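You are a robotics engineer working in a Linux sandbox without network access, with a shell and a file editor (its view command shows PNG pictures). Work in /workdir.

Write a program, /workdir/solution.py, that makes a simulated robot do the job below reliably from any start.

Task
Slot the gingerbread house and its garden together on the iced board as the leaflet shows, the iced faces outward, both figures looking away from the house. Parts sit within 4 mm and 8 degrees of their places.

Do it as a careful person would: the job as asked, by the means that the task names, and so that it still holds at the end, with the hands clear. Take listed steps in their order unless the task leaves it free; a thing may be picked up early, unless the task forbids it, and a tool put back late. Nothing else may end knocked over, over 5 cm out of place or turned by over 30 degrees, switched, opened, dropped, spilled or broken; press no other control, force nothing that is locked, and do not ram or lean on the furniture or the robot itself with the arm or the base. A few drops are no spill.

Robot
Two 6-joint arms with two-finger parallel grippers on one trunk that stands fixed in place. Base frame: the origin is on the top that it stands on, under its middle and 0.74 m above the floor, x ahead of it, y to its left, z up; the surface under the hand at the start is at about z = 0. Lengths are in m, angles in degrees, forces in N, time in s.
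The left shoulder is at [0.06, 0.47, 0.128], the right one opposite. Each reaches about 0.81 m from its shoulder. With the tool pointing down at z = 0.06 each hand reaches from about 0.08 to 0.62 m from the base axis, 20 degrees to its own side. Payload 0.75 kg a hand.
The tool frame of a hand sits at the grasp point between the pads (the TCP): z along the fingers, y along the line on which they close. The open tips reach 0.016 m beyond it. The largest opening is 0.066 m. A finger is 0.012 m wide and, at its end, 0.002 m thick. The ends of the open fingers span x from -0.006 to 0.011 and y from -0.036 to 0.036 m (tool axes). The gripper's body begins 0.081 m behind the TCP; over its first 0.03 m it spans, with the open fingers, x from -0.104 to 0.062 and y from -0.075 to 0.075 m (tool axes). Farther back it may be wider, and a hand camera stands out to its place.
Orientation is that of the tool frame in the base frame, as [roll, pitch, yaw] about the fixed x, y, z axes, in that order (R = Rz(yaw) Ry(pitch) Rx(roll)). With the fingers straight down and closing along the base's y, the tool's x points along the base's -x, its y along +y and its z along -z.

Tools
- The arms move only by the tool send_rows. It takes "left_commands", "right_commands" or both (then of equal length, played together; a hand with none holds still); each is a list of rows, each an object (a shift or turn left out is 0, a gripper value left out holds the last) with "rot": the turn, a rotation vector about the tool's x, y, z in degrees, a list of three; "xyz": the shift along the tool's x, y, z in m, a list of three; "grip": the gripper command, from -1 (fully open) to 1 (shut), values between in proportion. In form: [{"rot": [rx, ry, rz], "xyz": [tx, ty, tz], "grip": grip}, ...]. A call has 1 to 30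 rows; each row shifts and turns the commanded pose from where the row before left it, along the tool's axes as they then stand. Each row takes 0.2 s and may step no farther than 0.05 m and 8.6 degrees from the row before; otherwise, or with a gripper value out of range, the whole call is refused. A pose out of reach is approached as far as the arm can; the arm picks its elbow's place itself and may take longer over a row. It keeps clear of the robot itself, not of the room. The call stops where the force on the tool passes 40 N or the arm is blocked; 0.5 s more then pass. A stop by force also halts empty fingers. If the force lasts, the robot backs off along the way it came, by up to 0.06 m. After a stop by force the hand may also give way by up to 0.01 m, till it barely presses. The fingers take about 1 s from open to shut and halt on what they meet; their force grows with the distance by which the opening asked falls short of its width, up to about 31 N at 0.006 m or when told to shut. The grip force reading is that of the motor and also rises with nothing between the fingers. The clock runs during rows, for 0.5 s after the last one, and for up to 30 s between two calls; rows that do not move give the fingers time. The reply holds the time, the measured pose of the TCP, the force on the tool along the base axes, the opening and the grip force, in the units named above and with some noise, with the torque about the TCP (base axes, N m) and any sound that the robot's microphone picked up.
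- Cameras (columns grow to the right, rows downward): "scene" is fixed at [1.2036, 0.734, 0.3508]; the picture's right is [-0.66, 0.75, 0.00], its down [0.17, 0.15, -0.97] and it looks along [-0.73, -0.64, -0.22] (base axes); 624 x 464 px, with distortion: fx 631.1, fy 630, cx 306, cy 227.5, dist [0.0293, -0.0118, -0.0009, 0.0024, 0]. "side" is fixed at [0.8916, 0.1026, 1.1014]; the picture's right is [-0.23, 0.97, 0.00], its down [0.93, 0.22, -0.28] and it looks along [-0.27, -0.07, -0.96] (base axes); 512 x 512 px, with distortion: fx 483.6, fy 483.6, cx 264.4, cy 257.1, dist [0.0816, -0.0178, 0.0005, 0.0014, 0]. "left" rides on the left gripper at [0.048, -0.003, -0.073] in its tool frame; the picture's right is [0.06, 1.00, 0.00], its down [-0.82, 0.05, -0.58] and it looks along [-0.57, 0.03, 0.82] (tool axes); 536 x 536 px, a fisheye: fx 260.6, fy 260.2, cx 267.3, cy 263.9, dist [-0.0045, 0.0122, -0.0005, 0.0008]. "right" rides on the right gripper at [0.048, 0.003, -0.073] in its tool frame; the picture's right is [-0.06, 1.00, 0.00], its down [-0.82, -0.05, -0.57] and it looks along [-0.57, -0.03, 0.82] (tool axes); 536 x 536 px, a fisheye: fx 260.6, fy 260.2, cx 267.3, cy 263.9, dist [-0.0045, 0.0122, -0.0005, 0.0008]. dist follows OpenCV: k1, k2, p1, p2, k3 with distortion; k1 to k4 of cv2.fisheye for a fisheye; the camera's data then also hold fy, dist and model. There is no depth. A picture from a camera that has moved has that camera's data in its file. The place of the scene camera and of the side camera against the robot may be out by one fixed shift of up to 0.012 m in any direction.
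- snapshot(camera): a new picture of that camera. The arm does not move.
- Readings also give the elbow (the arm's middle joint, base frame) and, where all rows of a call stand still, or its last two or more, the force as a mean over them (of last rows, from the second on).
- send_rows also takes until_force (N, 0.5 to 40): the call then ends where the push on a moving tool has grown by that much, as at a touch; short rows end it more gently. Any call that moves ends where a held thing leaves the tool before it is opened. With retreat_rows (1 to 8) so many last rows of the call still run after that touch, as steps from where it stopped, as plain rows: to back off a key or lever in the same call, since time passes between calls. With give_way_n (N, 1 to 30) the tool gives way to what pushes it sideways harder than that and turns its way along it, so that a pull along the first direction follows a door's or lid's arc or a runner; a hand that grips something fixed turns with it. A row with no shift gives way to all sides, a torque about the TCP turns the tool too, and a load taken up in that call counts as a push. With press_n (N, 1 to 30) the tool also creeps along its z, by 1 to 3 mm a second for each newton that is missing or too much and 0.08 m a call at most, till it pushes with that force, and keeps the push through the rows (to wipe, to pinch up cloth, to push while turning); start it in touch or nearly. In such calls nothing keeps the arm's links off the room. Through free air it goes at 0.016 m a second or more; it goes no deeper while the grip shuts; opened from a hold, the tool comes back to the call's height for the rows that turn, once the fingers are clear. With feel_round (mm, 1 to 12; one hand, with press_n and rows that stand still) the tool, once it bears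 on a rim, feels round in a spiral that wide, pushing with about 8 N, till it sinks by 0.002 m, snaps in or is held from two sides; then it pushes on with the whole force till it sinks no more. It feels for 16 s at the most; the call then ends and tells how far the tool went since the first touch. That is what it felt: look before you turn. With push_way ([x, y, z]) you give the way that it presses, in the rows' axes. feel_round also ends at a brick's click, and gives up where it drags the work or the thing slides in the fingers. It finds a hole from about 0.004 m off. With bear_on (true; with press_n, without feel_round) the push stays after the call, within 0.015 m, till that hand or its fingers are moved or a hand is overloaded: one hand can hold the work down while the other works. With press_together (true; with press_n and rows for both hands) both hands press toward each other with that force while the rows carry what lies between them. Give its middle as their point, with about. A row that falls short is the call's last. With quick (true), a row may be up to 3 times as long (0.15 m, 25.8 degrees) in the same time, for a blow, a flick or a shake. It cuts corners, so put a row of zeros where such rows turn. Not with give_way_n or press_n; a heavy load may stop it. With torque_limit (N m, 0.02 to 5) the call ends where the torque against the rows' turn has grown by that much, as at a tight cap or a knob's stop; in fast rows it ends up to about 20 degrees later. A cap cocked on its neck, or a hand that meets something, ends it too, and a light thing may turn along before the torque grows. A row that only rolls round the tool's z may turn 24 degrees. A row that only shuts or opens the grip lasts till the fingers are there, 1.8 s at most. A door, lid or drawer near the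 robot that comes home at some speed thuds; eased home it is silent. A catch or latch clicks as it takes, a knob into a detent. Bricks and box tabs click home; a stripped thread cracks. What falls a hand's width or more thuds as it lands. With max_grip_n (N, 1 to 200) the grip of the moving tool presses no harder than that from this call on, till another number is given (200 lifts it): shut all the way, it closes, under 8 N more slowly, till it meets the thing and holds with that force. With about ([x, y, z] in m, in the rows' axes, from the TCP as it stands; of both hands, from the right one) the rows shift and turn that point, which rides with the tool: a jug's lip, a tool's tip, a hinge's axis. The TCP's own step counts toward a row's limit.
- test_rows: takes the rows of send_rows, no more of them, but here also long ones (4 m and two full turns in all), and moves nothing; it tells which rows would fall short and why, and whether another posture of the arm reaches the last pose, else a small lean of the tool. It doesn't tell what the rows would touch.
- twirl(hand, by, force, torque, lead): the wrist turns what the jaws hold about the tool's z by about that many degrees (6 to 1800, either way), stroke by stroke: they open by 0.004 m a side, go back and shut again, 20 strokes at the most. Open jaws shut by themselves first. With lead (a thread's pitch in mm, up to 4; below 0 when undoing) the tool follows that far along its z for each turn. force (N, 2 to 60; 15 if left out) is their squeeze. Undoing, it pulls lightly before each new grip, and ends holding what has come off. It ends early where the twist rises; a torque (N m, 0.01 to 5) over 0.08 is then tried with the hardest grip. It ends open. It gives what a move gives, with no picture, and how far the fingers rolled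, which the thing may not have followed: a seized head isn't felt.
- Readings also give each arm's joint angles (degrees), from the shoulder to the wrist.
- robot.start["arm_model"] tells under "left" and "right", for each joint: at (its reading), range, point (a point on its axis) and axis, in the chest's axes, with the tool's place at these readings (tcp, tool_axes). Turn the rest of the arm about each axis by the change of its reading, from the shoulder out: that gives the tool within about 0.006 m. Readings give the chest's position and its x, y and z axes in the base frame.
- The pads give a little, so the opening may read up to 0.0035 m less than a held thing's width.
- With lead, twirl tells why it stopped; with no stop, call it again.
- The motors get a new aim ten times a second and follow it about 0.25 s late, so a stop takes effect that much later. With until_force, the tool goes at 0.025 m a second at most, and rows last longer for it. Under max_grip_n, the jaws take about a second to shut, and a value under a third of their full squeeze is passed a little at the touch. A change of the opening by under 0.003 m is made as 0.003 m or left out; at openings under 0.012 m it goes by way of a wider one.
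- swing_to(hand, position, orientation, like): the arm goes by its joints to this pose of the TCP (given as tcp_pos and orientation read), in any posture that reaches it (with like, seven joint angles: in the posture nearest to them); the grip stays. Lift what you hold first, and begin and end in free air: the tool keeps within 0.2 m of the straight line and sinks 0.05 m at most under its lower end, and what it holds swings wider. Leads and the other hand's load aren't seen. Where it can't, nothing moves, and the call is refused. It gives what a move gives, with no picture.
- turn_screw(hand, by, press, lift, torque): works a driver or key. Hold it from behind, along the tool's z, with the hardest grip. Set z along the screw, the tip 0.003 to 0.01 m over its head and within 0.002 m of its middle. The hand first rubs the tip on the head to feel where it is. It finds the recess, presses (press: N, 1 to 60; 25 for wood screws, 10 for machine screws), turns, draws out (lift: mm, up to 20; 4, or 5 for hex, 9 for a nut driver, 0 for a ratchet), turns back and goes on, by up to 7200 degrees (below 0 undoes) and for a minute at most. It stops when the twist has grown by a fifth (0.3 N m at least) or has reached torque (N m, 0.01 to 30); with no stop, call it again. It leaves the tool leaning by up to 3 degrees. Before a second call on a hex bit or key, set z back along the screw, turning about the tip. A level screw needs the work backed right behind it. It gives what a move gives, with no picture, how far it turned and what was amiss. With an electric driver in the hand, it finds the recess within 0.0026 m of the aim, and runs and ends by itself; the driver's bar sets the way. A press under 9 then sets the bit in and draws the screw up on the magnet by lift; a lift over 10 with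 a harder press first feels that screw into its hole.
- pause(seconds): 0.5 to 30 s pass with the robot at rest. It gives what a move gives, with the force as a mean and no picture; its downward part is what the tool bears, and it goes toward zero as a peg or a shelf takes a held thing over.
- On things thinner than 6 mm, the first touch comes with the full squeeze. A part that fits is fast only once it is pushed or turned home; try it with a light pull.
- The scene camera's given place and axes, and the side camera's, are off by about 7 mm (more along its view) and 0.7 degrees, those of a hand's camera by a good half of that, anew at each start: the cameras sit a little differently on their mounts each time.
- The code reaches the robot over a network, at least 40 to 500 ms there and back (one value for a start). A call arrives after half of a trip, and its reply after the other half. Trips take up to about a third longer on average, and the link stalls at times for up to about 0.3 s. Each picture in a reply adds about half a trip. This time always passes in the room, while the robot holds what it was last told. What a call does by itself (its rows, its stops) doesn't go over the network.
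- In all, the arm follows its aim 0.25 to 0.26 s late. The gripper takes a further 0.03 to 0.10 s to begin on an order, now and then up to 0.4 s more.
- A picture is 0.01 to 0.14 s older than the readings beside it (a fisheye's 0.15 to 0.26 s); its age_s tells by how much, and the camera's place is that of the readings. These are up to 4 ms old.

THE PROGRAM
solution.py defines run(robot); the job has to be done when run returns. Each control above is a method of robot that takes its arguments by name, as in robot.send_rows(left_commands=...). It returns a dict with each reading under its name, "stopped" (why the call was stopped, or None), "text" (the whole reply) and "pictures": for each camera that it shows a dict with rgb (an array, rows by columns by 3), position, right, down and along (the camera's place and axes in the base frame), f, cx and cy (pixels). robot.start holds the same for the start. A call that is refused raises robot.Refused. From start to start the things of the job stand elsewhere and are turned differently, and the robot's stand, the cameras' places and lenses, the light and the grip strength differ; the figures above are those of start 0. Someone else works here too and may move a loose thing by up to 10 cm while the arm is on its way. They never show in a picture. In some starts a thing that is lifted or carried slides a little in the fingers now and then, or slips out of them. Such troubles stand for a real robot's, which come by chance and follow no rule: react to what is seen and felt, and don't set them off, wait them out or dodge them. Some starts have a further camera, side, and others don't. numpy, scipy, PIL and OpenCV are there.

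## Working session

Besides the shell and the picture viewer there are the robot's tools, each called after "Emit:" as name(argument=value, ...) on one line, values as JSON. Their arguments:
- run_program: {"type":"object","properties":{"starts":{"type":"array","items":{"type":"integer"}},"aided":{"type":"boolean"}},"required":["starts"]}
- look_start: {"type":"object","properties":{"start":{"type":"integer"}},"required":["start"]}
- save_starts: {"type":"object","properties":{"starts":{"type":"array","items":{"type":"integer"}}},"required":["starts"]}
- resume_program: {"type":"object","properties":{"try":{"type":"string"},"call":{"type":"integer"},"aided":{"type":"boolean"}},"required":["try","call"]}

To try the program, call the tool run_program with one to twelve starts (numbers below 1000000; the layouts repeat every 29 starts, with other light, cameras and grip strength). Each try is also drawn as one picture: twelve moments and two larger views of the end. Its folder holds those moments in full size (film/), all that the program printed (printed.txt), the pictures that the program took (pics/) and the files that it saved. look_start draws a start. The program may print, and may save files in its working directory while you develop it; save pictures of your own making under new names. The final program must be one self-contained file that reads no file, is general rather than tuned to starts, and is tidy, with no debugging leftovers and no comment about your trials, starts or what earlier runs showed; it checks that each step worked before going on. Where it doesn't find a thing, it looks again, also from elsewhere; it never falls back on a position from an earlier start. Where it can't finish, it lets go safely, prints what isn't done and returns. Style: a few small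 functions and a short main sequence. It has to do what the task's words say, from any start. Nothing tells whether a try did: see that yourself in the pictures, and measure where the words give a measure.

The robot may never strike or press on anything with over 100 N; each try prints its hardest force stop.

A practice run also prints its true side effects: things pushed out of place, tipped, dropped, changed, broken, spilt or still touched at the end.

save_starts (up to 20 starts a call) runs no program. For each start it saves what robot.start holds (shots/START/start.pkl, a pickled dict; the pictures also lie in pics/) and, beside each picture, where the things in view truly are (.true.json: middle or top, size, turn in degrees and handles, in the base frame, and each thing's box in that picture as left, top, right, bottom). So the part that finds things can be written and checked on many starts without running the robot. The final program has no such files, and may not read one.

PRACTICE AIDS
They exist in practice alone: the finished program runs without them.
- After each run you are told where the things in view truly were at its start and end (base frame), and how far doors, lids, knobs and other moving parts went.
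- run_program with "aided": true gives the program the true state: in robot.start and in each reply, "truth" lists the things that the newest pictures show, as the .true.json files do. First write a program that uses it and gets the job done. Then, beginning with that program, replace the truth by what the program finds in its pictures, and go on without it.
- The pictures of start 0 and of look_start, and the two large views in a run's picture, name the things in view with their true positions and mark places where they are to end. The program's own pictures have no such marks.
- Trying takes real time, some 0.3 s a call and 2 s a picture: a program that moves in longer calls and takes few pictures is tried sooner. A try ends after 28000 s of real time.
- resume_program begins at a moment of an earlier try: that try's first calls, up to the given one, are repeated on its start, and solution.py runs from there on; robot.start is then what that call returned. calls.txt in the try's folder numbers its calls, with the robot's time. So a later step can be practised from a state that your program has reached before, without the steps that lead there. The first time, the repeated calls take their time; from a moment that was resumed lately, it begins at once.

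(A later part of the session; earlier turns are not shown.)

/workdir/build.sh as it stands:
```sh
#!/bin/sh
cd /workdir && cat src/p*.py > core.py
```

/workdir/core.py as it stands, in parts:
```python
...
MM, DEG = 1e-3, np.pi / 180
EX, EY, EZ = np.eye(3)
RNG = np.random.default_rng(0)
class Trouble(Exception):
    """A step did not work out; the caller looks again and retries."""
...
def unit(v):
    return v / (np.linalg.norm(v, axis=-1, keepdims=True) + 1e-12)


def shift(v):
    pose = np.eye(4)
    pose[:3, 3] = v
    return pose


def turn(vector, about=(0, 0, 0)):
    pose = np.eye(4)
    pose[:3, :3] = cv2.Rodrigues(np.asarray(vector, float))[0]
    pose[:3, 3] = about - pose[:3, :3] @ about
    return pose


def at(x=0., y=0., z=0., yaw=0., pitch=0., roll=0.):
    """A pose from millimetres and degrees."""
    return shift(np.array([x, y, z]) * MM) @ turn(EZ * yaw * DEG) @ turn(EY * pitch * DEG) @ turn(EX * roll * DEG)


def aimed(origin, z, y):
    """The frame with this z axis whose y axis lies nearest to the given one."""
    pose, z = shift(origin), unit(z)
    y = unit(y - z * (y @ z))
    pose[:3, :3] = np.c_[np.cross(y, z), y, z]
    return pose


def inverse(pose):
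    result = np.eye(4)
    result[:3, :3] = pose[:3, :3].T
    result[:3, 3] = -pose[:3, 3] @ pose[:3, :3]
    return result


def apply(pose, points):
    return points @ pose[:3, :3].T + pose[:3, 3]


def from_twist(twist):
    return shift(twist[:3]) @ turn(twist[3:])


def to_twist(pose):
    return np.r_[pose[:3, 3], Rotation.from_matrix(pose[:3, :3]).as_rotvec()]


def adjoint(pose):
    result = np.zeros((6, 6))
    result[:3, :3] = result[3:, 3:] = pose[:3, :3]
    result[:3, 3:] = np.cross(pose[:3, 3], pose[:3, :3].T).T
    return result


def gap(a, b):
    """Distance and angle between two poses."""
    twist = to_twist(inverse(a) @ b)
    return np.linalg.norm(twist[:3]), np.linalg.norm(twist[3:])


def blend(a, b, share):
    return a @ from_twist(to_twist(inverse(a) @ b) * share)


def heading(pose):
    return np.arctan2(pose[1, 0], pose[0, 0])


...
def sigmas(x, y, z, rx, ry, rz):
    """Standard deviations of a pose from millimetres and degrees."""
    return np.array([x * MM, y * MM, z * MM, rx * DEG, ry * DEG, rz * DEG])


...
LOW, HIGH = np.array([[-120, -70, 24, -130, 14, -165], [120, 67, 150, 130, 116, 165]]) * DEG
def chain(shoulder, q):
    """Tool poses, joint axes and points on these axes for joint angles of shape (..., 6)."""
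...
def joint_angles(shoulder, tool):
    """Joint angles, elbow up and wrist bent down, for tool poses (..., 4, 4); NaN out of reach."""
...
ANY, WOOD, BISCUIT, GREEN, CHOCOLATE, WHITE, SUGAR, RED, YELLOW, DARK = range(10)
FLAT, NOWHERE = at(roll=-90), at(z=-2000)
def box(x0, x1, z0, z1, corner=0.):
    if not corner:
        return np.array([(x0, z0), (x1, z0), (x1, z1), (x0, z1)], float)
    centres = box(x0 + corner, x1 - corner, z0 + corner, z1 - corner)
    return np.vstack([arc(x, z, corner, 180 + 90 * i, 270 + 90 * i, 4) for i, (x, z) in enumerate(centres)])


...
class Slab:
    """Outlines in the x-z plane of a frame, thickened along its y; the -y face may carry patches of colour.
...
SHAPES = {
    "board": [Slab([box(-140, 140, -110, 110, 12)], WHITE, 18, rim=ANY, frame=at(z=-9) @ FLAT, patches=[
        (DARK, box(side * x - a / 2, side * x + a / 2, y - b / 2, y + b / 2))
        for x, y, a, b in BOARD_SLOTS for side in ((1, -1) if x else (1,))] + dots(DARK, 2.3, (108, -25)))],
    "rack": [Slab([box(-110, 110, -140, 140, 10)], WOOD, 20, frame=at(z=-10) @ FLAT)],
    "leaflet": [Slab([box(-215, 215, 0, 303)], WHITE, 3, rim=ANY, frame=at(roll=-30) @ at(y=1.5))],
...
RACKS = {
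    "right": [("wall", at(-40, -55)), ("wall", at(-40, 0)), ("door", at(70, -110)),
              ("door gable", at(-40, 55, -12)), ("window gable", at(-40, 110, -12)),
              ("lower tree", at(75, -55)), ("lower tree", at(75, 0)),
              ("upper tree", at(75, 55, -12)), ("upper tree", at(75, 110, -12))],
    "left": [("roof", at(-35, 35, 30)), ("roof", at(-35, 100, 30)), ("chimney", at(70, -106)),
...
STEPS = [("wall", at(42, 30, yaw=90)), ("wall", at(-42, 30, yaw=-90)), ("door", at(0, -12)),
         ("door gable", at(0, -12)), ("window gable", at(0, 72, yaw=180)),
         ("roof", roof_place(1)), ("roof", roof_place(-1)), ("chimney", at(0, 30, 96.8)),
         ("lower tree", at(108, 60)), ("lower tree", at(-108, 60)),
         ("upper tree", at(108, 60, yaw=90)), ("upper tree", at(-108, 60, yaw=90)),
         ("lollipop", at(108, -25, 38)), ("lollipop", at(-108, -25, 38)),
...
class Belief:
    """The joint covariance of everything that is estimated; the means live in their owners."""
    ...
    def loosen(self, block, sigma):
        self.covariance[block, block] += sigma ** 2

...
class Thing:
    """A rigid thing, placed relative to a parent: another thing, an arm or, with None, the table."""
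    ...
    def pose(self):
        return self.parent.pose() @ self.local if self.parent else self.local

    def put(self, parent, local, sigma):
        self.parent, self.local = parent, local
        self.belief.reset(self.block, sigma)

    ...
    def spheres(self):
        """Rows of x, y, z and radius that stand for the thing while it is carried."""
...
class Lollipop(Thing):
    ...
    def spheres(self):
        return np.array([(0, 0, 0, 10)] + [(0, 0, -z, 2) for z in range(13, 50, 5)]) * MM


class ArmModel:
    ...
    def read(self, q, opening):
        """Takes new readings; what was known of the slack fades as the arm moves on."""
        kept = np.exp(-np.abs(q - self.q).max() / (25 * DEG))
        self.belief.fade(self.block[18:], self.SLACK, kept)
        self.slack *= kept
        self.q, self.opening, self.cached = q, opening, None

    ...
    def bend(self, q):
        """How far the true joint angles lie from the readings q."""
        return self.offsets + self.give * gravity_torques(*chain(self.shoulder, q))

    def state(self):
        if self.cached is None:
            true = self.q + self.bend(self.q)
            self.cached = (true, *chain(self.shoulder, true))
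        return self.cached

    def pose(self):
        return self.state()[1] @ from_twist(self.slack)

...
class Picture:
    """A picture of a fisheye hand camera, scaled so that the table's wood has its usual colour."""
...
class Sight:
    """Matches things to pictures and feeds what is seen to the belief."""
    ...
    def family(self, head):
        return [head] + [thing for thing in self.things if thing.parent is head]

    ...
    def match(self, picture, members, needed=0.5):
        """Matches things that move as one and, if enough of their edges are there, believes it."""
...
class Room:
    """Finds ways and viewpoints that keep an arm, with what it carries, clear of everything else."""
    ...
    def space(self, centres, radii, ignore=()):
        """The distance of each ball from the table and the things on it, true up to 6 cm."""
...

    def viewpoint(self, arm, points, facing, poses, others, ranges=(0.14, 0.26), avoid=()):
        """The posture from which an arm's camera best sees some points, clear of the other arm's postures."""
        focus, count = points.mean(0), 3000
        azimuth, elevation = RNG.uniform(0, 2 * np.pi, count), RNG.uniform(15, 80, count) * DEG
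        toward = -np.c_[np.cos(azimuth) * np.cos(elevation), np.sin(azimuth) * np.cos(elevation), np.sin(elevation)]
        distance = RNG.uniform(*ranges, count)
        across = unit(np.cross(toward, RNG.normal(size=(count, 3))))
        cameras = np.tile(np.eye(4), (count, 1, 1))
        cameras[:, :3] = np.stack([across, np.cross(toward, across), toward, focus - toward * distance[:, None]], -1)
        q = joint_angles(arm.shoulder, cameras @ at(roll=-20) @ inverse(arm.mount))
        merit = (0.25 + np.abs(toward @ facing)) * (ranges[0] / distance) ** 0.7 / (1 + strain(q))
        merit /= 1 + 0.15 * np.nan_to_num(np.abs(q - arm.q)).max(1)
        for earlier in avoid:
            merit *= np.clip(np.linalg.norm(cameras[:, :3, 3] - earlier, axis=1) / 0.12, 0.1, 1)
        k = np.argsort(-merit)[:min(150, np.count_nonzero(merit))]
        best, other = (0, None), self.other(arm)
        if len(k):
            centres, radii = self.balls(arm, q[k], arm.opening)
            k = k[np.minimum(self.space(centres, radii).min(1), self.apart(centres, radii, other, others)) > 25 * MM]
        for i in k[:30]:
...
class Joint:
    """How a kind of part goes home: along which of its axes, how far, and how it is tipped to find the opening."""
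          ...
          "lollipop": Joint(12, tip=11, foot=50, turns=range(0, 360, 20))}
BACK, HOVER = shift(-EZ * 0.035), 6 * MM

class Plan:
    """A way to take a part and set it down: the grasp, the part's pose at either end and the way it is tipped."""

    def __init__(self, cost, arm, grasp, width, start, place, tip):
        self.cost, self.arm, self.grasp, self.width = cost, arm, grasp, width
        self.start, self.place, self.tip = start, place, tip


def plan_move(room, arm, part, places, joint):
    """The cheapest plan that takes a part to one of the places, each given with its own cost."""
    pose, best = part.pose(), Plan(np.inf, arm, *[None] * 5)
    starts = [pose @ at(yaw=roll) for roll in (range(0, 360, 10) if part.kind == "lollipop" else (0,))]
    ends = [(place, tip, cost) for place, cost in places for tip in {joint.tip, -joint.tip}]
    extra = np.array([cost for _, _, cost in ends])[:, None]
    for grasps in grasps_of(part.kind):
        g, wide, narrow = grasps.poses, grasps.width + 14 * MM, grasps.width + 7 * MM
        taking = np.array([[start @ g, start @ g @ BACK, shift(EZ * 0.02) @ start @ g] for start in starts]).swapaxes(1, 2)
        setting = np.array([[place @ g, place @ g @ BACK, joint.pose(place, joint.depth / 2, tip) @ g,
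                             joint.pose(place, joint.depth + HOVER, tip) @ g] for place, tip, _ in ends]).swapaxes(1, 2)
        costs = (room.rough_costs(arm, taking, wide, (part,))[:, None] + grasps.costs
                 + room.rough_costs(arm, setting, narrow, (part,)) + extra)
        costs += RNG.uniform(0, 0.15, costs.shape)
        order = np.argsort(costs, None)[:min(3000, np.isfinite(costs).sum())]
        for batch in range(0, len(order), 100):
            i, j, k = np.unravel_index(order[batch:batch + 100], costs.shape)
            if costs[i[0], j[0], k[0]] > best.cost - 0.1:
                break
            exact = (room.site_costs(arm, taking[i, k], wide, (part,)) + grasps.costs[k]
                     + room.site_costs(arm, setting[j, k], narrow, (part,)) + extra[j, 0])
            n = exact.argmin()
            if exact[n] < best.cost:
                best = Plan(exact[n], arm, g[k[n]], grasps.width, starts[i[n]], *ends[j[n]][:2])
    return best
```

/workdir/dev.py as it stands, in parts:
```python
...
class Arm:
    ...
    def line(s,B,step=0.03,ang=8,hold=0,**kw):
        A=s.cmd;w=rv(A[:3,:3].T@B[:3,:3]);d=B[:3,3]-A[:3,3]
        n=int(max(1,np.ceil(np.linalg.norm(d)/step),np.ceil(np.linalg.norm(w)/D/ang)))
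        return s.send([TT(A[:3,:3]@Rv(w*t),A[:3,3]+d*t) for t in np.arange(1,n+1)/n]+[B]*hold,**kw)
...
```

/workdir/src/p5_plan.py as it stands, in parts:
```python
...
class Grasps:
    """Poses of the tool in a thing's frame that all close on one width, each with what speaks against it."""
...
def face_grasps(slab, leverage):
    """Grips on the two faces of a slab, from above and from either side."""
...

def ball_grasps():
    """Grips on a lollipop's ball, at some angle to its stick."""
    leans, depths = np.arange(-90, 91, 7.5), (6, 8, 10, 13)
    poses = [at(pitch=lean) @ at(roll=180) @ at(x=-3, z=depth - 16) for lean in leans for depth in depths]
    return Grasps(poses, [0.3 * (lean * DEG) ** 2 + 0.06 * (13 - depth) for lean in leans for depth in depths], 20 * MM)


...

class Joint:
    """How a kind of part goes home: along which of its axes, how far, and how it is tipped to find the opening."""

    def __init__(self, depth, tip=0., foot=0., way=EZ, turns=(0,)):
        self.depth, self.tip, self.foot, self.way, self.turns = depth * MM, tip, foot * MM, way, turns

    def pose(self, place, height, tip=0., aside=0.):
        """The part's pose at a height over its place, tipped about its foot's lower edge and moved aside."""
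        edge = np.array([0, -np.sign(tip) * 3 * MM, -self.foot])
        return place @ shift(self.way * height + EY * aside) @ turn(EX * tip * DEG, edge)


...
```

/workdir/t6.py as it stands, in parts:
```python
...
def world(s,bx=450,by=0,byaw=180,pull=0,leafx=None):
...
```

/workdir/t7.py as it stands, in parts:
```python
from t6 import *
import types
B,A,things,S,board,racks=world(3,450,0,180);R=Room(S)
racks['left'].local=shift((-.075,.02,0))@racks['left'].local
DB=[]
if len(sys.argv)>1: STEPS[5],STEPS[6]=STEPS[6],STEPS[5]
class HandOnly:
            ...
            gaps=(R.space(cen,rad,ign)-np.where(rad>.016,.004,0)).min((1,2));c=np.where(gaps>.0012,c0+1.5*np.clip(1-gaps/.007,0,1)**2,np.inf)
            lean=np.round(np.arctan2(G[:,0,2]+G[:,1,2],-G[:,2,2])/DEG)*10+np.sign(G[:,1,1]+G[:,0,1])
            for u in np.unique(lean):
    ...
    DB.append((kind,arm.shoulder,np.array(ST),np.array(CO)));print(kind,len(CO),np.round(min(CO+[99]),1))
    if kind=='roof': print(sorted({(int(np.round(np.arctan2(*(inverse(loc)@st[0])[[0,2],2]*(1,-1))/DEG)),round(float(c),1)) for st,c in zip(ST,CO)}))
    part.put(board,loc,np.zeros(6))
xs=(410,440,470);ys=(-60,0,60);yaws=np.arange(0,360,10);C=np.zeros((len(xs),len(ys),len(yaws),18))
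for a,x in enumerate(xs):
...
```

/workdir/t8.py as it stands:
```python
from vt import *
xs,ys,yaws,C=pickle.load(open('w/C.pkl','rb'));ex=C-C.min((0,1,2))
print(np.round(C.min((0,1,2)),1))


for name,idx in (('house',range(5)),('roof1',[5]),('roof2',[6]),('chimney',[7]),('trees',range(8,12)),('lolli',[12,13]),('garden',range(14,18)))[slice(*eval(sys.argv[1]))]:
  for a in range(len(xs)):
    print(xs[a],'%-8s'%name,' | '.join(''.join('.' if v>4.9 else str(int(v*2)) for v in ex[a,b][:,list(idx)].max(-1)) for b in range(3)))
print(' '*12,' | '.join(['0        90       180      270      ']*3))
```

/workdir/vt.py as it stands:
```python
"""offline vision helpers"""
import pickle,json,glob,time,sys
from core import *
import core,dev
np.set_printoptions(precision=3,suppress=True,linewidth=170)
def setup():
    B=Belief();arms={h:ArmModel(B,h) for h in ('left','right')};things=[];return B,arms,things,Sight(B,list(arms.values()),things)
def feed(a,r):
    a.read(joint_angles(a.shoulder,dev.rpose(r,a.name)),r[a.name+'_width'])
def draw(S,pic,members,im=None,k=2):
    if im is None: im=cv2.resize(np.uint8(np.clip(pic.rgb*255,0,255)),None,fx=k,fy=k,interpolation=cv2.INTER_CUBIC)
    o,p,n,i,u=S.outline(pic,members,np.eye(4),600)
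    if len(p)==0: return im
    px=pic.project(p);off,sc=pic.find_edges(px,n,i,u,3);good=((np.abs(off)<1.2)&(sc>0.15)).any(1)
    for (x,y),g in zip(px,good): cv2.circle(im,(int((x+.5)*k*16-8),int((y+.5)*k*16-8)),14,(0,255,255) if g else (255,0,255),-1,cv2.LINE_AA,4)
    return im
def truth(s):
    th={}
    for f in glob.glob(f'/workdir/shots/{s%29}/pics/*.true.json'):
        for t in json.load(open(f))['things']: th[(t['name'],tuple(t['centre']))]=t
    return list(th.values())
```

```bash
cd /workdir && cat > t9.py <<'EOF'
from t6 import *
for s in range(29):
    B,A,things,S,board,racks=world(s);tb=[t for t in truth(s) if 'board' in t['name']][0];o=''
    for h,sg in (('right',1),('left',-1)):
        P=racks[h].pose();c=apply(P,np.array([[sg*.11,.14,0],[sg*.11,-.14,0]]))*1e3
        far=max(np.linalg.norm((t.pose()[:3,3]-A[h].shoulder)[:2]) for t in things if t.parent is racks[h])
        o+=' | %s c(%.0f,%.0f) %3.0f edge (%.0f,%.0f)-(%.0f,%.0f) far %.0f'%(h[0],P[0,3]*1e3,P[1,3]*1e3,heading(P)/DEG,*c[0,:2],*c[1,:2],far*1e3)
    print('%2d'%s,'board (%.0f,%.0f) %4.0f'%(tb['centre'][0]*1e3,tb['centre'][1]*1e3,tb['yaw']),o)
EOF
python3 t9.py
```

```text
 0 board (527,-53)  -92  | r c(485,-353)  76 edge (376,-213)-(648,-280) far 571 | l c(538,319)  95 edge (408,197)-(687,222) far 630
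 1 board (540,36) -100  | r c(470,-268)  89 edge (332,-156)-(612,-161) far 587 | l c(514,364)  78 edge (354,286)-(628,228) far 581
 2 board (525,64)   88  | r c(493,-246)  98 edge (339,-156)-(616,-117) far 615 | l c(547,382)  80 edge (390,298)-(666,249) far 609
 3 board (473,2)  165  | r c(436,-293)  90 edge (296,-183)-(576,-183) far 545 | l c(460,359)  82 edge (306,269)-(583,230) far 536
 4 board (546,-48)    9  | r c(473,-333)  89 edge (335,-221)-(615,-226) far 563 | l c(530,269)  98 edge (407,141)-(684,180) far 642
 5 board (507,-25)   18  | r c(507,-375)  90 edge (367,-265)-(647,-265) far 581 | l c(494,300)  98 edge (371,172)-(648,211) far 597
 6 board (517,31) -140  | r c(501,-274)  92 edge (357,-169)-(637,-159) far 611 | l c(491,365)  90 edge (351,255)-(631,255) far 569
 7 board (515,39)   72  | r c(472,-275)  90 edge (332,-165)-(612,-165) far 585 | l c(519,372)  94 edge (387,253)-(667,272) far 596
 8 board (529,-45)  -46  | r c(469,-369)  94 edge (322,-269)-(601,-249) far 544 | l c(501,293)  76 edge (339,220)-(610,152) far 597
 9 board (529,62)  -99  | r c(492,-244)  94 edge (345,-144)-(624,-124) far 617 | l c(503,384) 103 edge (391,246)-(664,309) far 581
10 board (547,22)   72  | r c(469,-279)  87 edge (335,-162)-(615,-177) far 582 | l c(538,360)  82 edge (384,270)-(661,231) far 609
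11 board (508,20) -133  | r c(503,-304)  86 edge (371,-185)-(651,-204) far 603 | l c(496,329)  93 edge (362,212)-(642,227) far 587
12 board (516,40)   27  | r c(485,-270)  92 edge (341,-165)-(621,-155) far 598 | l c(503,371)  92 edge (367,256)-(646,266) far 579
13 board (541,52)   84  | r c(495,-267)  95 edge (345,-170)-(624,-146) far 607 | l c(522,372)  88 edge (378,267)-(658,257) far 594
14 board (482,75) -103  | r c(475,-250)  97 edge (323,-158)-(601,-124) far 598 | l c(524,375)  85 edge (374,278)-(653,254) far 593
15 board (502,75)    9  | r c(475,-245)  94 edge (328,-145)-(607,-125) far 602 | l c(512,398) 100 edge (393,265)-(668,314) far 585
16 board (480,-36)   90  | r c(485,-340) 103 edge (323,-264)-(596,-201) far 562 | l c(502,257)  97 edge (377,131)-(655,165) far 621
17 board (448,63)   86  | r c(477,-247)  96 edge (326,-152)-(605,-123) far 601 | l c(555,369)  86 edge (408,269)-(687,249) far 626
18 board (509,86)  -87  | r c(484,-271)  93 edge (338,-168)-(618,-153) far 597 | l c(530,409)  98 edge (407,281)-(684,320) far 600
19 board (500,79)  -19  | r c(482,-271)  83 edge (357,-145)-(635,-179) far 597 | l c(529,407)  99 edge (408,276)-(685,320) far 600
20 board (500,-95)    3  | r c(490,-384)  79 edge (373,-249)-(648,-302) far 567 | l c(483,276) 101 edge (366,141)-(641,194) far 595
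21 board (517,51) -171  | r c(484,-247) 102 edge (324,-169)-(598,-111) far 605 | l c(505,370)  90 edge (365,260)-(645,260) far 580
22 board (461,15)  -72  | r c(421,-308)  89 edge (283,-196)-(563,-201) far 525 | l c(447,313)  88 edge (303,208)-(583,198) far 545
23 board (523,31) -121  | r c(475,-274)  89 edge (337,-162)-(617,-167) far 589 | l c(552,410)  91 edge (414,298)-(694,303) far 616
24 board (508,53)   23  | r c(493,-267)  81 edge (372,-136)-(649,-180) far 609 | l c(547,399)  96 edge (420,275)-(698,304) far 618
25 board (528,101)  165  | r c(500,-261)  85 edge (370,-139)-(649,-164) far 618 | l c(493,400)  96 edge (366,276)-(644,305) far 565
26 board (462,-21)   95  | r c(445,-312)  93 edge (299,-209)-(579,-194) far 544 | l c(450,361)  94 edge (318,242)-(598,261) far 533
27 board (505,94)    0  | r c(487,-251)  86 edge (355,-132)-(635,-151) far 611 | l c(489,370)  96 edge (362,246)-(640,275) far 568
28 board (501,-70) -169  | r c(477,-357)  84 edge (350,-233)-(628,-262) far 561 | l c(517,313)  85 edge (367,216)-(646,192) far 608
```

```bash
cd /workdir && python3 - <<'EOF'
p='src/p5_plan.py';s=open(p).read()
i=s.index("def ball_grasps");j=s.index("class Joint:")
s=s[:i]+'''def pinches(frame, width, depths, cost):
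    """Grips on two opposite points that lie along a frame's y, at any angle about that line."""
    choices = [(lean, side, depth) for lean in np.arange(-82.5, 83, 7.5) for side in (0, 180) for depth in depths]
    return Grasps([frame @ at(pitch=lean) @ at(yaw=side, roll=180) @ at(x=-3, z=depth - 16) for lean, side, depth in choices],
                  [cost + 0.4 * (lean * DEG) ** 2 + 0.06 * (max(depths) - depth) for lean, _, depth in choices], width * MM)


RIMS = {"door": (22, 24, (10, 14)), "snowman": (13, 30, (6, 8)), "man": (29.5, 36, (8, 13)),
        "lower tree": (41.3, 30, (8,)), "upper tree": (41.3, 30, (8,))}


@functools.cache
def grasps_of(kind):
    if kind == "lollipop":
        return [pinches(np.eye(4), 20, (6, 8, 10, 13), 0)]
    if kind == "chimney":
        return [face_grasps(Slab([box(-half, half, 12, 34)], BISCUIT, width, frame=at(yaw=yaw)), 40)
                for half, width, yaw in ((15, 24, 0), (12, 30, 90))]
    faces = [face_grasps(SHAPES[kind][0], 12 if kind == "roof" else 35)]
    return faces + [pinches(at(z=RIMS[kind][0], yaw=90), *RIMS[kind][1:], 0.8)] if kind in RIMS else faces


'''+s[j:]
open(p,'w').write(s)
s=open('t7.py').read()
s=s.replace("world(3,450,0,180)","world(LAY,450,0,180)").replace("import types","LAY=int(sys.argv[1]);PULL=np.array(eval(sys.argv[2]))").replace("shift((-.075,.02,0))","shift(PULL*MM)").replace("if len(sys.argv)>1:","if len(sys.argv)>3:").replace("ys=(-60,0,60)","ys=(-20,20,60)").replace("xs=(410,440,470)","xs=(440,470)")
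s=s.replace("    if kind=='roof': print","    if 0: print").replace("lean=np.round(np.arctan2(G[:,0,2]+G[:,1,2]","lean=np.round(np.arctan2(G[:,0,2]+G[:,1,2]")
open('t7.py','w').write(s)
s=open('t8.py').read()
s=s.replace("ex=C-C.min((0,1,2))","ex=C").replace("('trees',range(8,12)),('lolli',[12,13]),('garden',range(14,18))","('lower',[8,9]),('upper',[10,11]),('lolli',[12,13]),('snowman',[14]),('man',[15]),('fences',[16,17])")
open('t8.py','w').write(s)
EOF
./build.sh; python3 t7.py 13 -40,20,0 | grep '^\['; python3 t8.py 0,19
```

```text
[0.  0.  1.9 0.1 0.  0.  1.5 0.  0.  0.  0.8 0.8 0.1 0.1 1.6 1.5 0.  0. ]
440 house    333.....33334...43333.....3337...... | .47......346.....8433......43....... | ..........7........7................
470 house    639.....3335....84333.....533....... | .6.......76.......64.......8........ | ....................................
440 roof1    00000002346......4442100000000000000 | 00000000234.....64421000000000000000 | 000000000245....54210000000000000000
470 roof1    00000002347......6444210000000000000 | 00000000234......4442100000000000000 | 000000000245....74421000000000000000
440 roof2    3333334.433332223398322222346.....63 | 3333334853332222338.3222222348....53 | 3333333683332222336.4222222234....53
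470 roof2    3333334943333422336.322223348......4 | 3333333763333222335.422222334.....84 | 33333335.3333222235.6222222344....84
440 chimney  000000000000000000121111220000000000 | 000000000000000000000000000000000000 | 000000000000000000000000000000000000
470 chimney  000000000000000000165444561000000000 | 000000000000000000010000000000000000 | 000000000000000000000000000000000000
440 lower    .........61100000117................ | ...........11111114................. | ............211112..................
470 lower    ..........211001118................. | ...........2111112.................. | ............31111...................
440 upper    .........43221112234.........4333334 | ..........4322222338..........533348 | ...........43222234............6547.
470 upper    .........5322222234..........5333349 | ..........432222234...........74447. | ...........43322337.............76..
440 lolli    ...41.............100000002......... | ..41013..........20000000002........ | .3100001........7100000000002.......
470 lolli    ....2.............400000004......... | ...701............1000000006........ | ..410014.........500000000005.......
440 snowman  ........7333333333333386337......... | ........433333333333333533337....... | .......933333333333333333333337.....
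470 snowman  .........4333333333333.836.......... | .........3333333333333383336........ | ........5333333333333333433337......
440 man      ....................6.65422234667... | .................743355552222223669. | ...............732222555522222222367
470 man      .......................8633466668... | ...................637655222223567.. | .................6322555532222223669
440 fences   ................631000000014........ | ...............310000000000013...... | ..............300000000000000014....
470 fences   ..................410000014......... | ................5200000000013....... | ...............3100000000000013.....
             0        90       180      270       | 0        90       180      270       | 0        90       180      270      
```

```bash
cd /workdir
cat > src/p6_arm.py <<'EOF'


# ---------------------------------------------------------------- moving

class Arm(ArmModel):
    """Drives an arm whose joints stick until the command leads them by some play.

    Postures and poses are true ones. The goal is the posture that the present command would give in free air.
    """

    PLAY = np.array([0.11, 0.85, 0.4, 0.15, 0.22, 0.22]) * DEG
    SAG = np.array([0, 0.55, 0.15, 0, 0, 0]) * DEG

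    def __init__(self, robot, belief, name):
        super().__init__(belief, name)
        self.robot, self.lean = robot, np.zeros(6)
        self.take_readings(robot.start)
        self.command, self.goal = self.q - self.SAG, self.q

    def take_readings(self, reply):
        tool = shift(reply[self.name + "_tcp_pos"])
        tool[:3, :3] = Rotation.from_euler("xyz", reply[self.name + "_orientation"], degrees=True).as_matrix()
        q = joint_angles(self.shoulder, tool)
        if np.isnan(q).any():
            q = np.delete(reply[self.name + "_joint angles"], 2) * DEG * np.where((1, 0, 0, 1, 0, 1), -self.side, 1)
        self.read(q, reply[self.name + "_width"])

    def posture(self, pose):
        q = joint_angles(self.shoulder, pose @ inverse(from_twist(self.slack)))
        if not ((q > LOW - 7 * DEG) & (q < HIGH + 7 * DEG)).all():
            raise Trouble(f"a pose is out of the {self.name} arm's reach")
        return q

    def send(self, commands, grip=None, **options):
        poses = chain(self.shoulder, np.vstack([self.command, *commands]))[0]
        twists = [to_twist(inverse(a) @ b) for a, b in zip(poses, poses[1:])]
        rows = [{"xyz": twist[:3].tolist(), "rot": (twist[3:] / DEG).tolist()} for twist in twists]
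        if grip is not None:
            rows[0]["grip"] = float(grip)
        for first in range(0, len(rows), 30):
            reply = self.robot.send_rows(**{self.name + "_commands": rows[first:first + 30]}, **options)
            self.take_readings(reply)
            if reply["stopped"]:
                self.command, self.goal, self.lean = self.q, self.q, np.zeros(6)
                raise Trouble(f"the {self.name} arm stopped: {reply['stopped']}")
        self.command = commands[-1]

    def rows_to(self, start, end, pace):
        poses = chain(self.shoulder, np.linspace(start, end, 9))[0]
        distance, angle = 8 * np.max([gap(a, b) for a, b in zip(poses, poses[1:])], 0)
        return list(np.linspace(start, end, int(max(distance / pace, angle / min(8 * DEG, 5 * pace))) + 2)[1:])

    def steer(self, changes, pace, take_up=True):
        """Changes the joints' goal step by step; before a joint turns round, its play is taken up."""
        commands = [self.command]
        for change in changes:
            lean = np.where(take_up & (np.abs(change) > 0.03 * DEG), np.sign(change), self.lean)
            if (lean != self.lean).any():
                commands += self.rows_to(commands[-1], commands[-1] + self.PLAY * (lean - self.lean), 0.04)
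            commands += self.rows_to(commands[-1], commands[-1] + change, pace)
            self.goal, self.lean = self.goal + change, lean
        self.send(commands[1:])

    def follow(self, postures, pace):
        readings = [q - self.bend(q - self.bend(q)) for q in postures]
        self.steer(np.diff([self.goal] + readings, axis=0), pace)

    def travel(self, route):
        self.command, self.goal = self.q + self.PLAY * self.lean - self.SAG, self.q
        legs = [q for before, q in zip(route, route[1:]) if np.any(q != before)]
        self.follow(legs or route[-1:], 0.03)

    def glide(self, *poses, pace=6 * MM):
        """Moves the goal along straight lines through poses."""
        poses = [chain(self.shoulder, self.goal + self.bend(self.goal))[0] @ from_twist(self.slack), *poses]
        self.follow([self.posture(blend(a, b, share)) for a, b in zip(poses, poses[1:])
                     for share in np.linspace(0, 1, int(np.dot(gap(a, b), (60, 10))) + 2)[1:]], pace)

    def correction(self, target, spot, spared):
        """Joint changes toward a target pose, true at a spot of the tool; the sticky elbow is spared small ones."""
        (_, _, axes, points), pose = self.state(), self.pose()
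        error = np.r_[apply(target, spot) - apply(pose, spot), to_twist(target @ inverse(pose))[3:]]
        weights = 1 / sigmas(0.3, 0.3, 0.6, 0.6, 0.6, 0.4)
        jacobian = np.vstack([np.cross(axes, apply(pose, spot) - points).T, axes.T]) * weights[:, None]
        change = np.zeros(6)
        for joint, least in ((None, 0), (2, spared), (1, 0.12 * DEG)):
            if joint is not None and abs(change[joint]) < least:
                jacobian[:, joint] = 0
            change = np.linalg.solve(jacobian.T @ jacobian + np.eye(6) * 100, jacobian.T @ (error * weights))
        return change, error

    def settle(self, target, spot=np.zeros(3), tolerance=0.6 * MM):
        """Works the hand toward a pose until the spot is within the tolerance, or as near as it gets."""
        for _ in range(8):
            change, error = self.correction(target, spot, 0.6 * DEG)
            self.goal = before = self.q
            if np.linalg.norm(error * (1, 1, 0.4, 0.02, 0.02, 0.04)) < tolerance:
                break
            self.steer([np.clip(change, -4 * DEG, 4 * DEG)], 5 * MM)
            self.lean = np.where((self.q - before) * change < 0.3 * change ** 2, 0.5 * self.lean, self.lean)
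            self.goal = self.q

    def advance(self, target, spot):
        """A short step toward a pose, from where the hand is, which may end in a touch."""
        self.goal = self.q
        self.steer([self.correction(target, spot, 1.2 * DEG)[0]], 3 * MM)

    def relax(self):
        self.steer([self.q - self.goal], 5 * MM, take_up=False)

    def set_opening(self, width):
        if abs(width - self.opening) > 3 * MM:
            self.send([self.command], np.clip(1 - width / 0.033, -1, 1))

    def snapshot(self):
        return Picture(self, self.robot.snapshot(camera=self.name)["pictures"][self.name])
EOF
python3 - <<'EOF'
p='/workdir/src/p5_plan.py';s=open(p).read()
i=s.index("class Joint:");j=s.index("BACK, HOVER")
s=s[:i]+'''class Joint:
    """How a kind of part goes home.

    It comes along its way axis and edges meet at the levels (mm over its place). Its foot lies below its
    origin and is tipped to find the opening. Turns about its z axis that change nothing are listed.
    """

    def __init__(self, levels, tip=0., foot=(0, 0), way=EZ, turns=(0,)):
        self.levels, self.tip, self.way, self.turns = np.array(levels) * MM, tip, way, turns
        self.foot, self.half = -EZ * foot[0] * MM, foot[1] * MM

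    def pose(self, place, height, tip=0., aside=(0, 0)):
        """The part's pose at a height over its place, tipped about its foot's lower edge and moved aside (mm)."""
        edge = self.foot - EY * np.sign(tip) * self.half
        move = self.way * height + (EX * aside[0] + np.cross(self.way, EX) * aside[1]) * MM
        return place @ shift(move) @ turn(EX * tip * DEG, edge)

    def height(self, place, pose, tip=0.):
        edge = self.foot - EY * np.sign(tip) * self.half
        return (apply(inverse(place) @ pose, edge) - edge) @ self.way


TAB = dict(levels=[10], tip=11, foot=(10, 3))
JOINTS = {"wall": Joint(**TAB), "snowman": Joint(**TAB), "man": Joint(**TAB), "lower tree": Joint(**TAB),
          "door": Joint(**TAB, turns=(0, 180)), "fence": Joint(**TAB, turns=(0, 180)),
          "door gable": Joint([56, 28]), "window gable": Joint([56, 28]), "upper tree": Joint([54, 27], turns=(0, 180)),
          "roof": Joint([11], way=-EY), "chimney": Joint([7], turns=(0, 180)),
          "lollipop": Joint([12], tip=11, foot=(50, 2), turns=range(0, 360, 20))}
'''+s[j:]
s=s.replace("joint.pose(place, joint.depth / 2, tip)","joint.pose(place, joint.levels[0] / 2, tip)").replace("joint.depth + HOVER","joint.levels[0] + HOVER")
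s=s.replace('''    """A way to take a part and set it down: the grasp, the part's pose at either end and the way it is tipped."""

    def __init__(self, cost, arm, grasp, width, start, place, tip):
        self.cost, self.arm, self.grasp, self.width = cost, arm, grasp, width
        self.start, self.place, self.tip = start, place, tip
''','''    """A way to take a part and set it down: the grasp, the part's turn at the start, its place and its tipping."""

    def __init__(self, cost, arm=None, grasp=None, width=0., roll=None, place=None, tip=0.):
        self.cost, self.arm, self.grasp, self.width = cost, arm, grasp, width
        self.roll, self.place, self.tip = roll, place, tip
''').replace("Plan(np.inf, arm, *[None] * 5)","Plan(np.inf)").replace("grasps.width, starts[i[n]],","grasps.width, inverse(pose) @ starts[i[n]],")
s=s.replace("def viewpoint(self, arm, points, facing, poses, others, ranges=(0.14, 0.26), avoid=()):","def viewpoint(self, arm, points, facing, poses, others, near, ranges=(0.14, 0.26), avoid=()):").replace("merit /= 1 + 0.15 * np.nan_to_num(np.abs(q - arm.q)).max(1)","merit /= 1 + 0.4 * np.nan_to_num(np.abs(q - near)).max(1)")
open(p,'w').write(s)
EOF
cat > src/p7_job.py <<'EOF'


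# ---------------------------------------------------------------- the work

FOUND, SEATED = sigmas(8, 8, 0.4, 0.05, 0.05, 3), sigmas(0.4, 0.4, 0.15, 0.4, 0.15, 0.8)
FLAT_DOUBT, FREE_DOUBT = sigmas(1, 1, 0, 0, 0, 0.4), sigmas(1, 1, 1, 1.5, 1.5, 1.5)
ALL_ROUND = np.arange(0, 360, 6) * DEG
LOLLIPOP_POSTURES = [at(z=10, pitch=81), at(z=10, pitch=108), at(z=10, pitch=128), at(z=29, pitch=81), at(z=58)]

# Poses of the left hand from which it surveys its half of the table; the right hand mirrors them.
SURVEY = [(420, 330, 270, 0, 0, 0), (450, 250, 270, -80, 0, 0), (450, 130, 240, -70, 20, -70), (500, 200, 250, -135, 10, -80),
          (550, 330, 220, -160, 10, 0), (420, 480, 220, -50, 25, -60), (450, 280, 220, 40, 20, 30)]


def survey_pose(side, x, y, z, looking, tilt, toward):
    axis = apply(at(yaw=side * toward, pitch=-tilt), -EZ)
    return aimed(np.array([x, side * y, z]) * MM, axis, np.cross(at(yaw=side * looking)[:3, 0], axis))


class Bench:
    """The robot and what it knows of the table, with the means to look and to get about."""

    def __init__(self, robot):
        self.belief, self.things = Belief(), []
        self.left, self.right = self.arms = [Arm(robot, self.belief, name) for name in ("left", "right")]
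        self.sight = Sight(self.belief, self.arms, self.things)
        self.room = Room(self.sight)
        self.board, self.leaflet = self.add("board"), self.add("leaflet")
        self.racks = {arm: self.add("rack") for arm in self.arms}
        for arm, rack in self.racks.items():
            self.things += [Thing(self.belief, kind, rack, local, SEATED * (3 if kind == "chimney" else 1))
                            for kind, local in RACKS[arm.name]]
        self.lollipops = [self.add("lollipop") for _ in range(2)]

    def add(self, kind):
        self.things.append((Lollipop if kind == "lollipop" else Thing)(self.belief, kind, None, NOWHERE, FOUND))
        return self.things[-1]

    def go(self, arm, posture):
        try:
            route = self.room.route(arm, arm.state()[0], posture)
        except Trouble:
            other = self.room.other(arm)
            other.travel(self.room.route(other, other.state()[0], other.rest))
            route = self.room.route(arm, arm.state()[0], posture)
        arm.travel(route)

    def head(self, thing):
        return thing.parent if isinstance(thing.parent, Thing) else thing

    def look(self, arm):
        """Takes a picture and matches all that should be in it; gives the picture and the things that were seen."""
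        picture, seen = arm.snapshot(), set()
        heads = [thing for thing in self.things if self.head(thing) is thing and thing.local is not NOWHERE]
        for head in sorted(heads, key=lambda thing: thing.parent is not None):
            members = self.sight.family(head)
            if head.parent is None:
                self.belief.loosen(head.block, FLAT_DOUBT * 0.1 if head.kind != "lollipop" else FREE_DOUBT * 0.3)
            if self.sight.match(picture, members) or self.retry(picture, members):
                seen |= {thing for thing in members if thing is head or thing.support > 0.4 and thing.edges_seen > 10}
        return picture, seen

    def retry(self, picture, members):
        """Matches again with more doubt, where much of a thing should have been in view."""
        head, before = members[0], self.belief.covariance.copy()
        if sum(thing.edges_seen for thing in members) < 40 or head is self.leaflet:
            return False
        self.belief.loosen(head.block, FLAT_DOUBT * 7 if head.kind in ("board", "rack") else FREE_DOUBT * 4)
        if self.sight.match(picture, members, 0.65):
            return True
        self.belief.covariance = before
        return False

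    def locate(self, pictures, thing):
        if thing is self.board:
            search = [at(z=18)], ((0.33, 0.68), (-0.25, 0.25)), ALL_ROUND, FOUND, 4 * MM
        elif thing is self.leaflet:
            search = [at()], ((0.15, 0.45), (-0.25, 0.25)), ALL_ROUND[10:21], sigmas(8, 8, 1, 0.5, 0.1, 3), 8 * MM, 5
        elif thing.kind == "rack":
            side = 1 if thing is self.racks[self.left] else -1
            search = [at(z=20)], ((0.33, 0.68), sorted((side * 0.12, side * 0.58))), ALL_ROUND[8:23], FOUND, 4 * MM
        else:
            search = LOLLIPOP_POSTURES, ((0.2, 0.76), (-0.1, 0.7)), ALL_ROUND, sigmas(2, 2, 2, 5, 7, 0.1), 2.5 * MM
        return self.sight.locate(pictures, thing, *search)

    def survey(self):
        """Finds all things; the varied views also calibrate the arms."""
        pictures = []
        for arm in self.arms:
            above = shift(np.maximum((0.33, 0, 0.27) - arm.pose()[:3, 3], 0) * (1, 0, 1)) @ arm.pose()
            arm.glide(above, pace=0.03)
            arm.travel([arm.q, arm.rest])
        for arm in self.arms:
            for number, view in enumerate(SURVEY):
                arm.travel([arm.q, arm.posture(survey_pose(arm.side, *view))])
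                pictures.append(self.look(arm)[0])
                for thing in (self.racks[arm], self.board)[:1 + (number > 0)]:
                    if thing.local is NOWHERE:
                        self.locate(pictures[-1:], thing)
            arm.travel([arm.q, arm.rest])
        self.locate(pictures, self.leaflet)
        for lollipop in self.lollipops:
            self.locate(pictures[:len(SURVEY)], lollipop)

    def watch(self, arm, thing, pose=None, others=None, near=None, avoid=()):
        """Brings an arm's camera to where it sees a thing well, as it stands or as it will stand at a pose."""
        poses = {each: each.pose() for each in self.things}
        poses[thing] = thing.pose() if pose is None else pose
        rows = thing.spheres() if thing.kind not in ("board", "rack") else np.c_[RNG.uniform(-0.1, 0.1, (60, 2)), np.zeros(60)]
        points = apply(poses[thing], rows[::len(rows) // 60 + 1, :3])
        others = self.room.other(arm).state()[0][None] if others is None else np.array(others)
        facing = poses[thing][:3, 2 if thing.kind in ("board", "rack") else 1] * (0.3 if thing.kind == "lollipop" else 1)
        self.go(arm, self.room.viewpoint(arm, points, facing, poses, others, arm.q if near is None else near, avoid=avoid))

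    def widest(self, arm, tool, width, ignore):
        """The widest opening that leaves the fingers room at a pose."""
        openings = np.minimum(width + np.array([24, 19, 14, 10, 7]) * MM, 0.066)
        q = np.array([arm.posture(tool), arm.posture(tool @ blend(np.eye(4), BACK, 0.5))])
        gaps = [self.room.space(*arm.spheres(q, opening), ignore).min() for opening in openings]
        return openings[np.argmax(np.minimum(np.array(gaps) + 1 * MM, (openings - width) / 2) + 0.05 * openings)]

    def take(self, plan, part):
        arm, before = plan.arm, part.pose()
        tool = before @ plan.roll @ plan.grasp
        arm.set_opening(self.widest(arm, tool, plan.width, (part,)))
        self.watch(arm, part, near=arm.posture(tool @ BACK))
        if part not in self.look(arm)[1]:
            raise Trouble(f"the {part.kind} is not where it was")
        if np.dot(gap(before, part.pose()), (1, 0.03)) > 5 * MM:
            raise Trouble(f"the {part.kind} has moved")
        tool = part.pose() @ plan.roll @ plan.grasp
        self.go(arm, arm.posture(tool @ BACK))
        arm.settle(tool @ BACK, tolerance=1.5 * MM)
        arm.glide(tool @ blend(np.eye(4), BACK, 0.15))
        arm.settle(tool, tolerance=0.9 * MM)
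        arm.set_opening(0)
        if not -3.5 * MM < arm.opening - plan.width < 2 * MM:
            arm.set_opening(plan.width + 14 * MM)
            arm.glide(tool @ BACK)
            raise Trouble(f"the fingers missed the {part.kind}")
        self.attach(arm, part, plan)
        arm.goal = arm.q
        arm.glide(shift(EZ * 0.024) @ arm.pose())

    def attach(self, arm, part, plan):
        """The closed fingers have squared the part up; where it lies between them is less sure."""
        slip = to_twist(inverse(arm.pose()) @ part.pose() @ plan.roll @ plan.grasp) * (1, 0, 1, 0, 1, 0)
        local = from_twist(slip) @ inverse(plan.grasp)
        doubt = sigmas(1.2, 0.25, 1.2, 0.3, 2.5, 0.3) if plan.width < 10 * MM else sigmas(1.2, 0.4, 1.2, 2, 4, 2)
        part.put(arm, local, np.zeros(6))
        spread = adjoint(inverse(local)) * doubt
        self.belief.covariance[np.ix_(part.block, part.block)] = spread @ spread.T

    def bring(self, plan, part, joint, local):
        """Holds the part over its place, where both cameras see how it lies in the fingers."""
        arm, other = plan.arm, self.room.other(plan.arm)
        place = self.board.pose() @ local
        hover = joint.pose(place, joint.levels[0] + HOVER, plan.tip)
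        inward = unit((arm.shoulder - hover[:3, 3]) * (1, 1, 0))
        hover = shift(EZ * 0.014 + inward * 0.005) @ hover
        postures = [arm.posture(pose @ inverse(part.local) @ move)
                    for pose, move in ((hover, np.eye(4)), (place, np.eye(4)), (place, BACK))]
        self.watch(other, part, hover, postures + [arm.state()[0]])
        self.go(arm, postures[0])
        seen = self.look(other)[1], self.look(arm)[1]
        if part not in seen[0] | seen[1] or self.board not in seen[0] | seen[1]:
            raise Trouble(f"the {part.kind} or the board is not to be seen")

    def fit(self, plan, part, joint, local):
        """Lowers the part into its joint, feeling for the opening wherever edges meet, and presses it home."""
        arm, place, tip, side = plan.arm, self.board.pose() @ local, plan.tip, np.sign(plan.tip)
        spot, start = apply(part.local, joint.foot), (0, side * joint.half / MM * 0.6)

        def hand(*state):
            return joint.pose(place, *state) @ inverse(part.local)

        for level in joint.levels:
            while joint.height(place, part.pose(), tip) > level + 12 * MM:
                arm.advance(hand(joint.height(place, part.pose(), tip) - 8 * MM, tip, start), spot)
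            arm.settle(hand(level + 3.5 * MM, tip, start), spot)
            arm.advance(hand(level - 4.5 * MM, tip, start), spot)
            sweeps = [(0, -4 * side), (3, -7 * side), (-3, -7 * side), (0, 7 * side), (0, -9 * side)] if tip else []
            for aside in sweeps or [(0, 0), (4, 0), (-4, 0), (0, 4), (0, -4), (6, 5), (-6, 5), (-6, -5), (6, -5)]:
                if joint.height(place, part.pose(), tip) < level - 2.5 * MM:
                    break
                arm.glide(hand(level - 5.5 * MM, tip, aside), pace=2 * MM)
            if joint.height(place, part.pose(), tip) > level - 2.5 * MM:
                raise Trouble(f"the {part.kind} did not find its opening")
        arm.glide(hand(level - 7 * MM), pace=2 * MM)
        for _ in range(8):
            height = joint.height(place, part.pose())
            if height < 5 * MM:
                break
            arm.advance(hand(height - 7 * MM), spot)
        arm.glide(hand(-4 * MM), pace=3 * MM)

    def let_go(self, plan, part, parent, doubt):
        arm = plan.arm
        arm.relax()
        part.put(parent, inverse(parent.pose()) @ part.pose() if parent else part.pose(), doubt)
        arm.set_opening(self.widest(arm, arm.pose(), plan.width, (part,)))
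        arm.goal = arm.q
        arm.glide(arm.pose() @ BACK)

    def place(self, kind, local):
        joint = JOINTS[kind]
        places = [(self.board.pose() @ local @ at(yaw=yaw), 0.3 * (yaw == 180 and kind != "lollipop")) for yaw in joint.turns]
        plans = [(plan_move(self.room, self.left if part.pose()[1, 3] > 0 else self.right, part, places, joint), part)
                 for part in self.things if part.kind == kind and part.parent is not self.board]
        plan, part = min(plans, key=lambda entry: entry[0].cost)
        if np.isinf(plan.cost):
            raise Trouble(f"no way to bring the {kind} to its place")
        local = inverse(self.board.pose()) @ plan.place
        self.take(plan, part)
        self.bring(plan, part, joint, local)
        self.fit(plan, part, joint, local)
        self.let_go(plan, part, self.board, FREE_DOUBT)
        self.belief.loosen(self.board.block, FLAT_DOUBT)
        seen = self.look(self.room.other(plan.arm))[1] | self.look(plan.arm)[1]
        return plan, part, local, part in seen
EOF
./build.sh
cat > dbg.py <<'EOF'
"""debug hooks around core (development only)"""
import sys,pickle,time,traceback
sys.path.insert(0,'/workdir')
from core import *
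import core,dev,vt
np.set_printoptions(precision=1,suppress=True,linewidth=200)
G={'n':0,'calls':0}
def tw(T): t=to_twist(T);return '[%.1f %.1f %.1f | %.1f %.1f %.1f]'%(*(t[:3]/MM),*(t[3:]/DEG))
def wrap_method(cls,name,before=None,after=None):
    f=getattr(cls,name)
    def g(self,*a,**k):
        if before: before(self,*a,**k)
        r=f(self,*a,**k)
        if after: after(self,r,*a,**k)
        return r
    setattr(cls,name,g)
def after_look(b,r,arm):
    pic,seen=r;G['n']+=1;o=''
    for h in b.things:
        if b.head(h) is h and h.local is not NOWHERE:
            f=b.sight.family(h);n=sum(x.edges_seen for x in f)
            if n>=12: o+=' %s%s:%d/%d'%('' if h in seen else '!',h.kind[:6],100*sum(x.support*x.edges_seen for x in f)/n,n)
    if G.get('looks',1): print('   look %d %s%s'%(G['n'],arm.name[0],o))
    im=vt.draw(b.sight,pic,[t for t in b.things if t.local is not NOWHERE],k=2);cv2.imwrite('look%03d.jpg'%G['n'],im[:,:,::-1],[1,85])
wrap_method(Bench,'look',after=after_look)
def after_send(a,r,*x,**k):
    G['calls']+=1
    if G.get('trace'): G['trace'](a)
wrap_method(Arm,'send',after=after_send)
def before_fit(b,plan,part,joint,local):
    place=b.board.pose()@local;print('   inhand',tw(part.local@plan.grasp))
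    def tr(a):
        rel=inverse(place)@part.pose();p=(apply(rel,joint.foot)-joint.foot)/MM;gl=inverse(place)@chain(a.shoulder,a.goal+a.bend(a.goal))[0]@from_twist(a.slack)@part.local
        print('      at',p,'rot',to_twist(rel)[3:]/DEG,'goal',(apply(gl,joint.foot)-joint.foot)/MM)
    G['trace']=tr
def end_trace(*a,**k): G['trace']=None
wrap_method(Bench,'fit',before=before_fit)
wrap_method(Bench,'let_go',after=end_trace)
def before_take(b,plan,part):
    G['trace']=None;print('TAKE',part.kind,plan.arm.name,'cost %.1f width %.0f lean %.0f tip %d'%(plan.cost,plan.width/MM,np.arccos(-plan.grasp[2,2])/DEG,plan.tip),'grasp at',plan.grasp[:3,3]/MM,'calls',G['calls'])
wrap_method(Bench,'take',before=before_take)
def dump(b,name):
    pickle.dump({'things':[(t.kind,b.things.index(t.parent) if t.parent in b.things else None,t.local) for t in b.things],'errors':[a.errors for a in b.arms]},open(name,'wb'))
EOF
cat > solution.py <<'EOF'
import sys; sys.path.insert(0,'/workdir')
from dbg import *
def run(robot):
    b=Bench(robot);G['looks']=0;b.survey();G['looks']=1;dump(b,'world.pkl')
    print([(t.kind,np.round(t.pose()[:3,3]*1e3),round(heading(t.pose())/DEG)) for t in b.things if t.parent is None])
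    for kind,local in STEPS[:8]:
        try:
            plan,part,loc,seen=b.place(kind,local);print('   => seen',seen,'%.2f'%part.support,tw(inverse(loc)@part.local))
        except Trouble as e:
            print('TROUBLE',e);traceback.print_exc(file=sys.stdout,limit=-2)
            if any(isinstance(t.parent,Arm) for t in b.things): break
EOF
```

```text
(no output)
```

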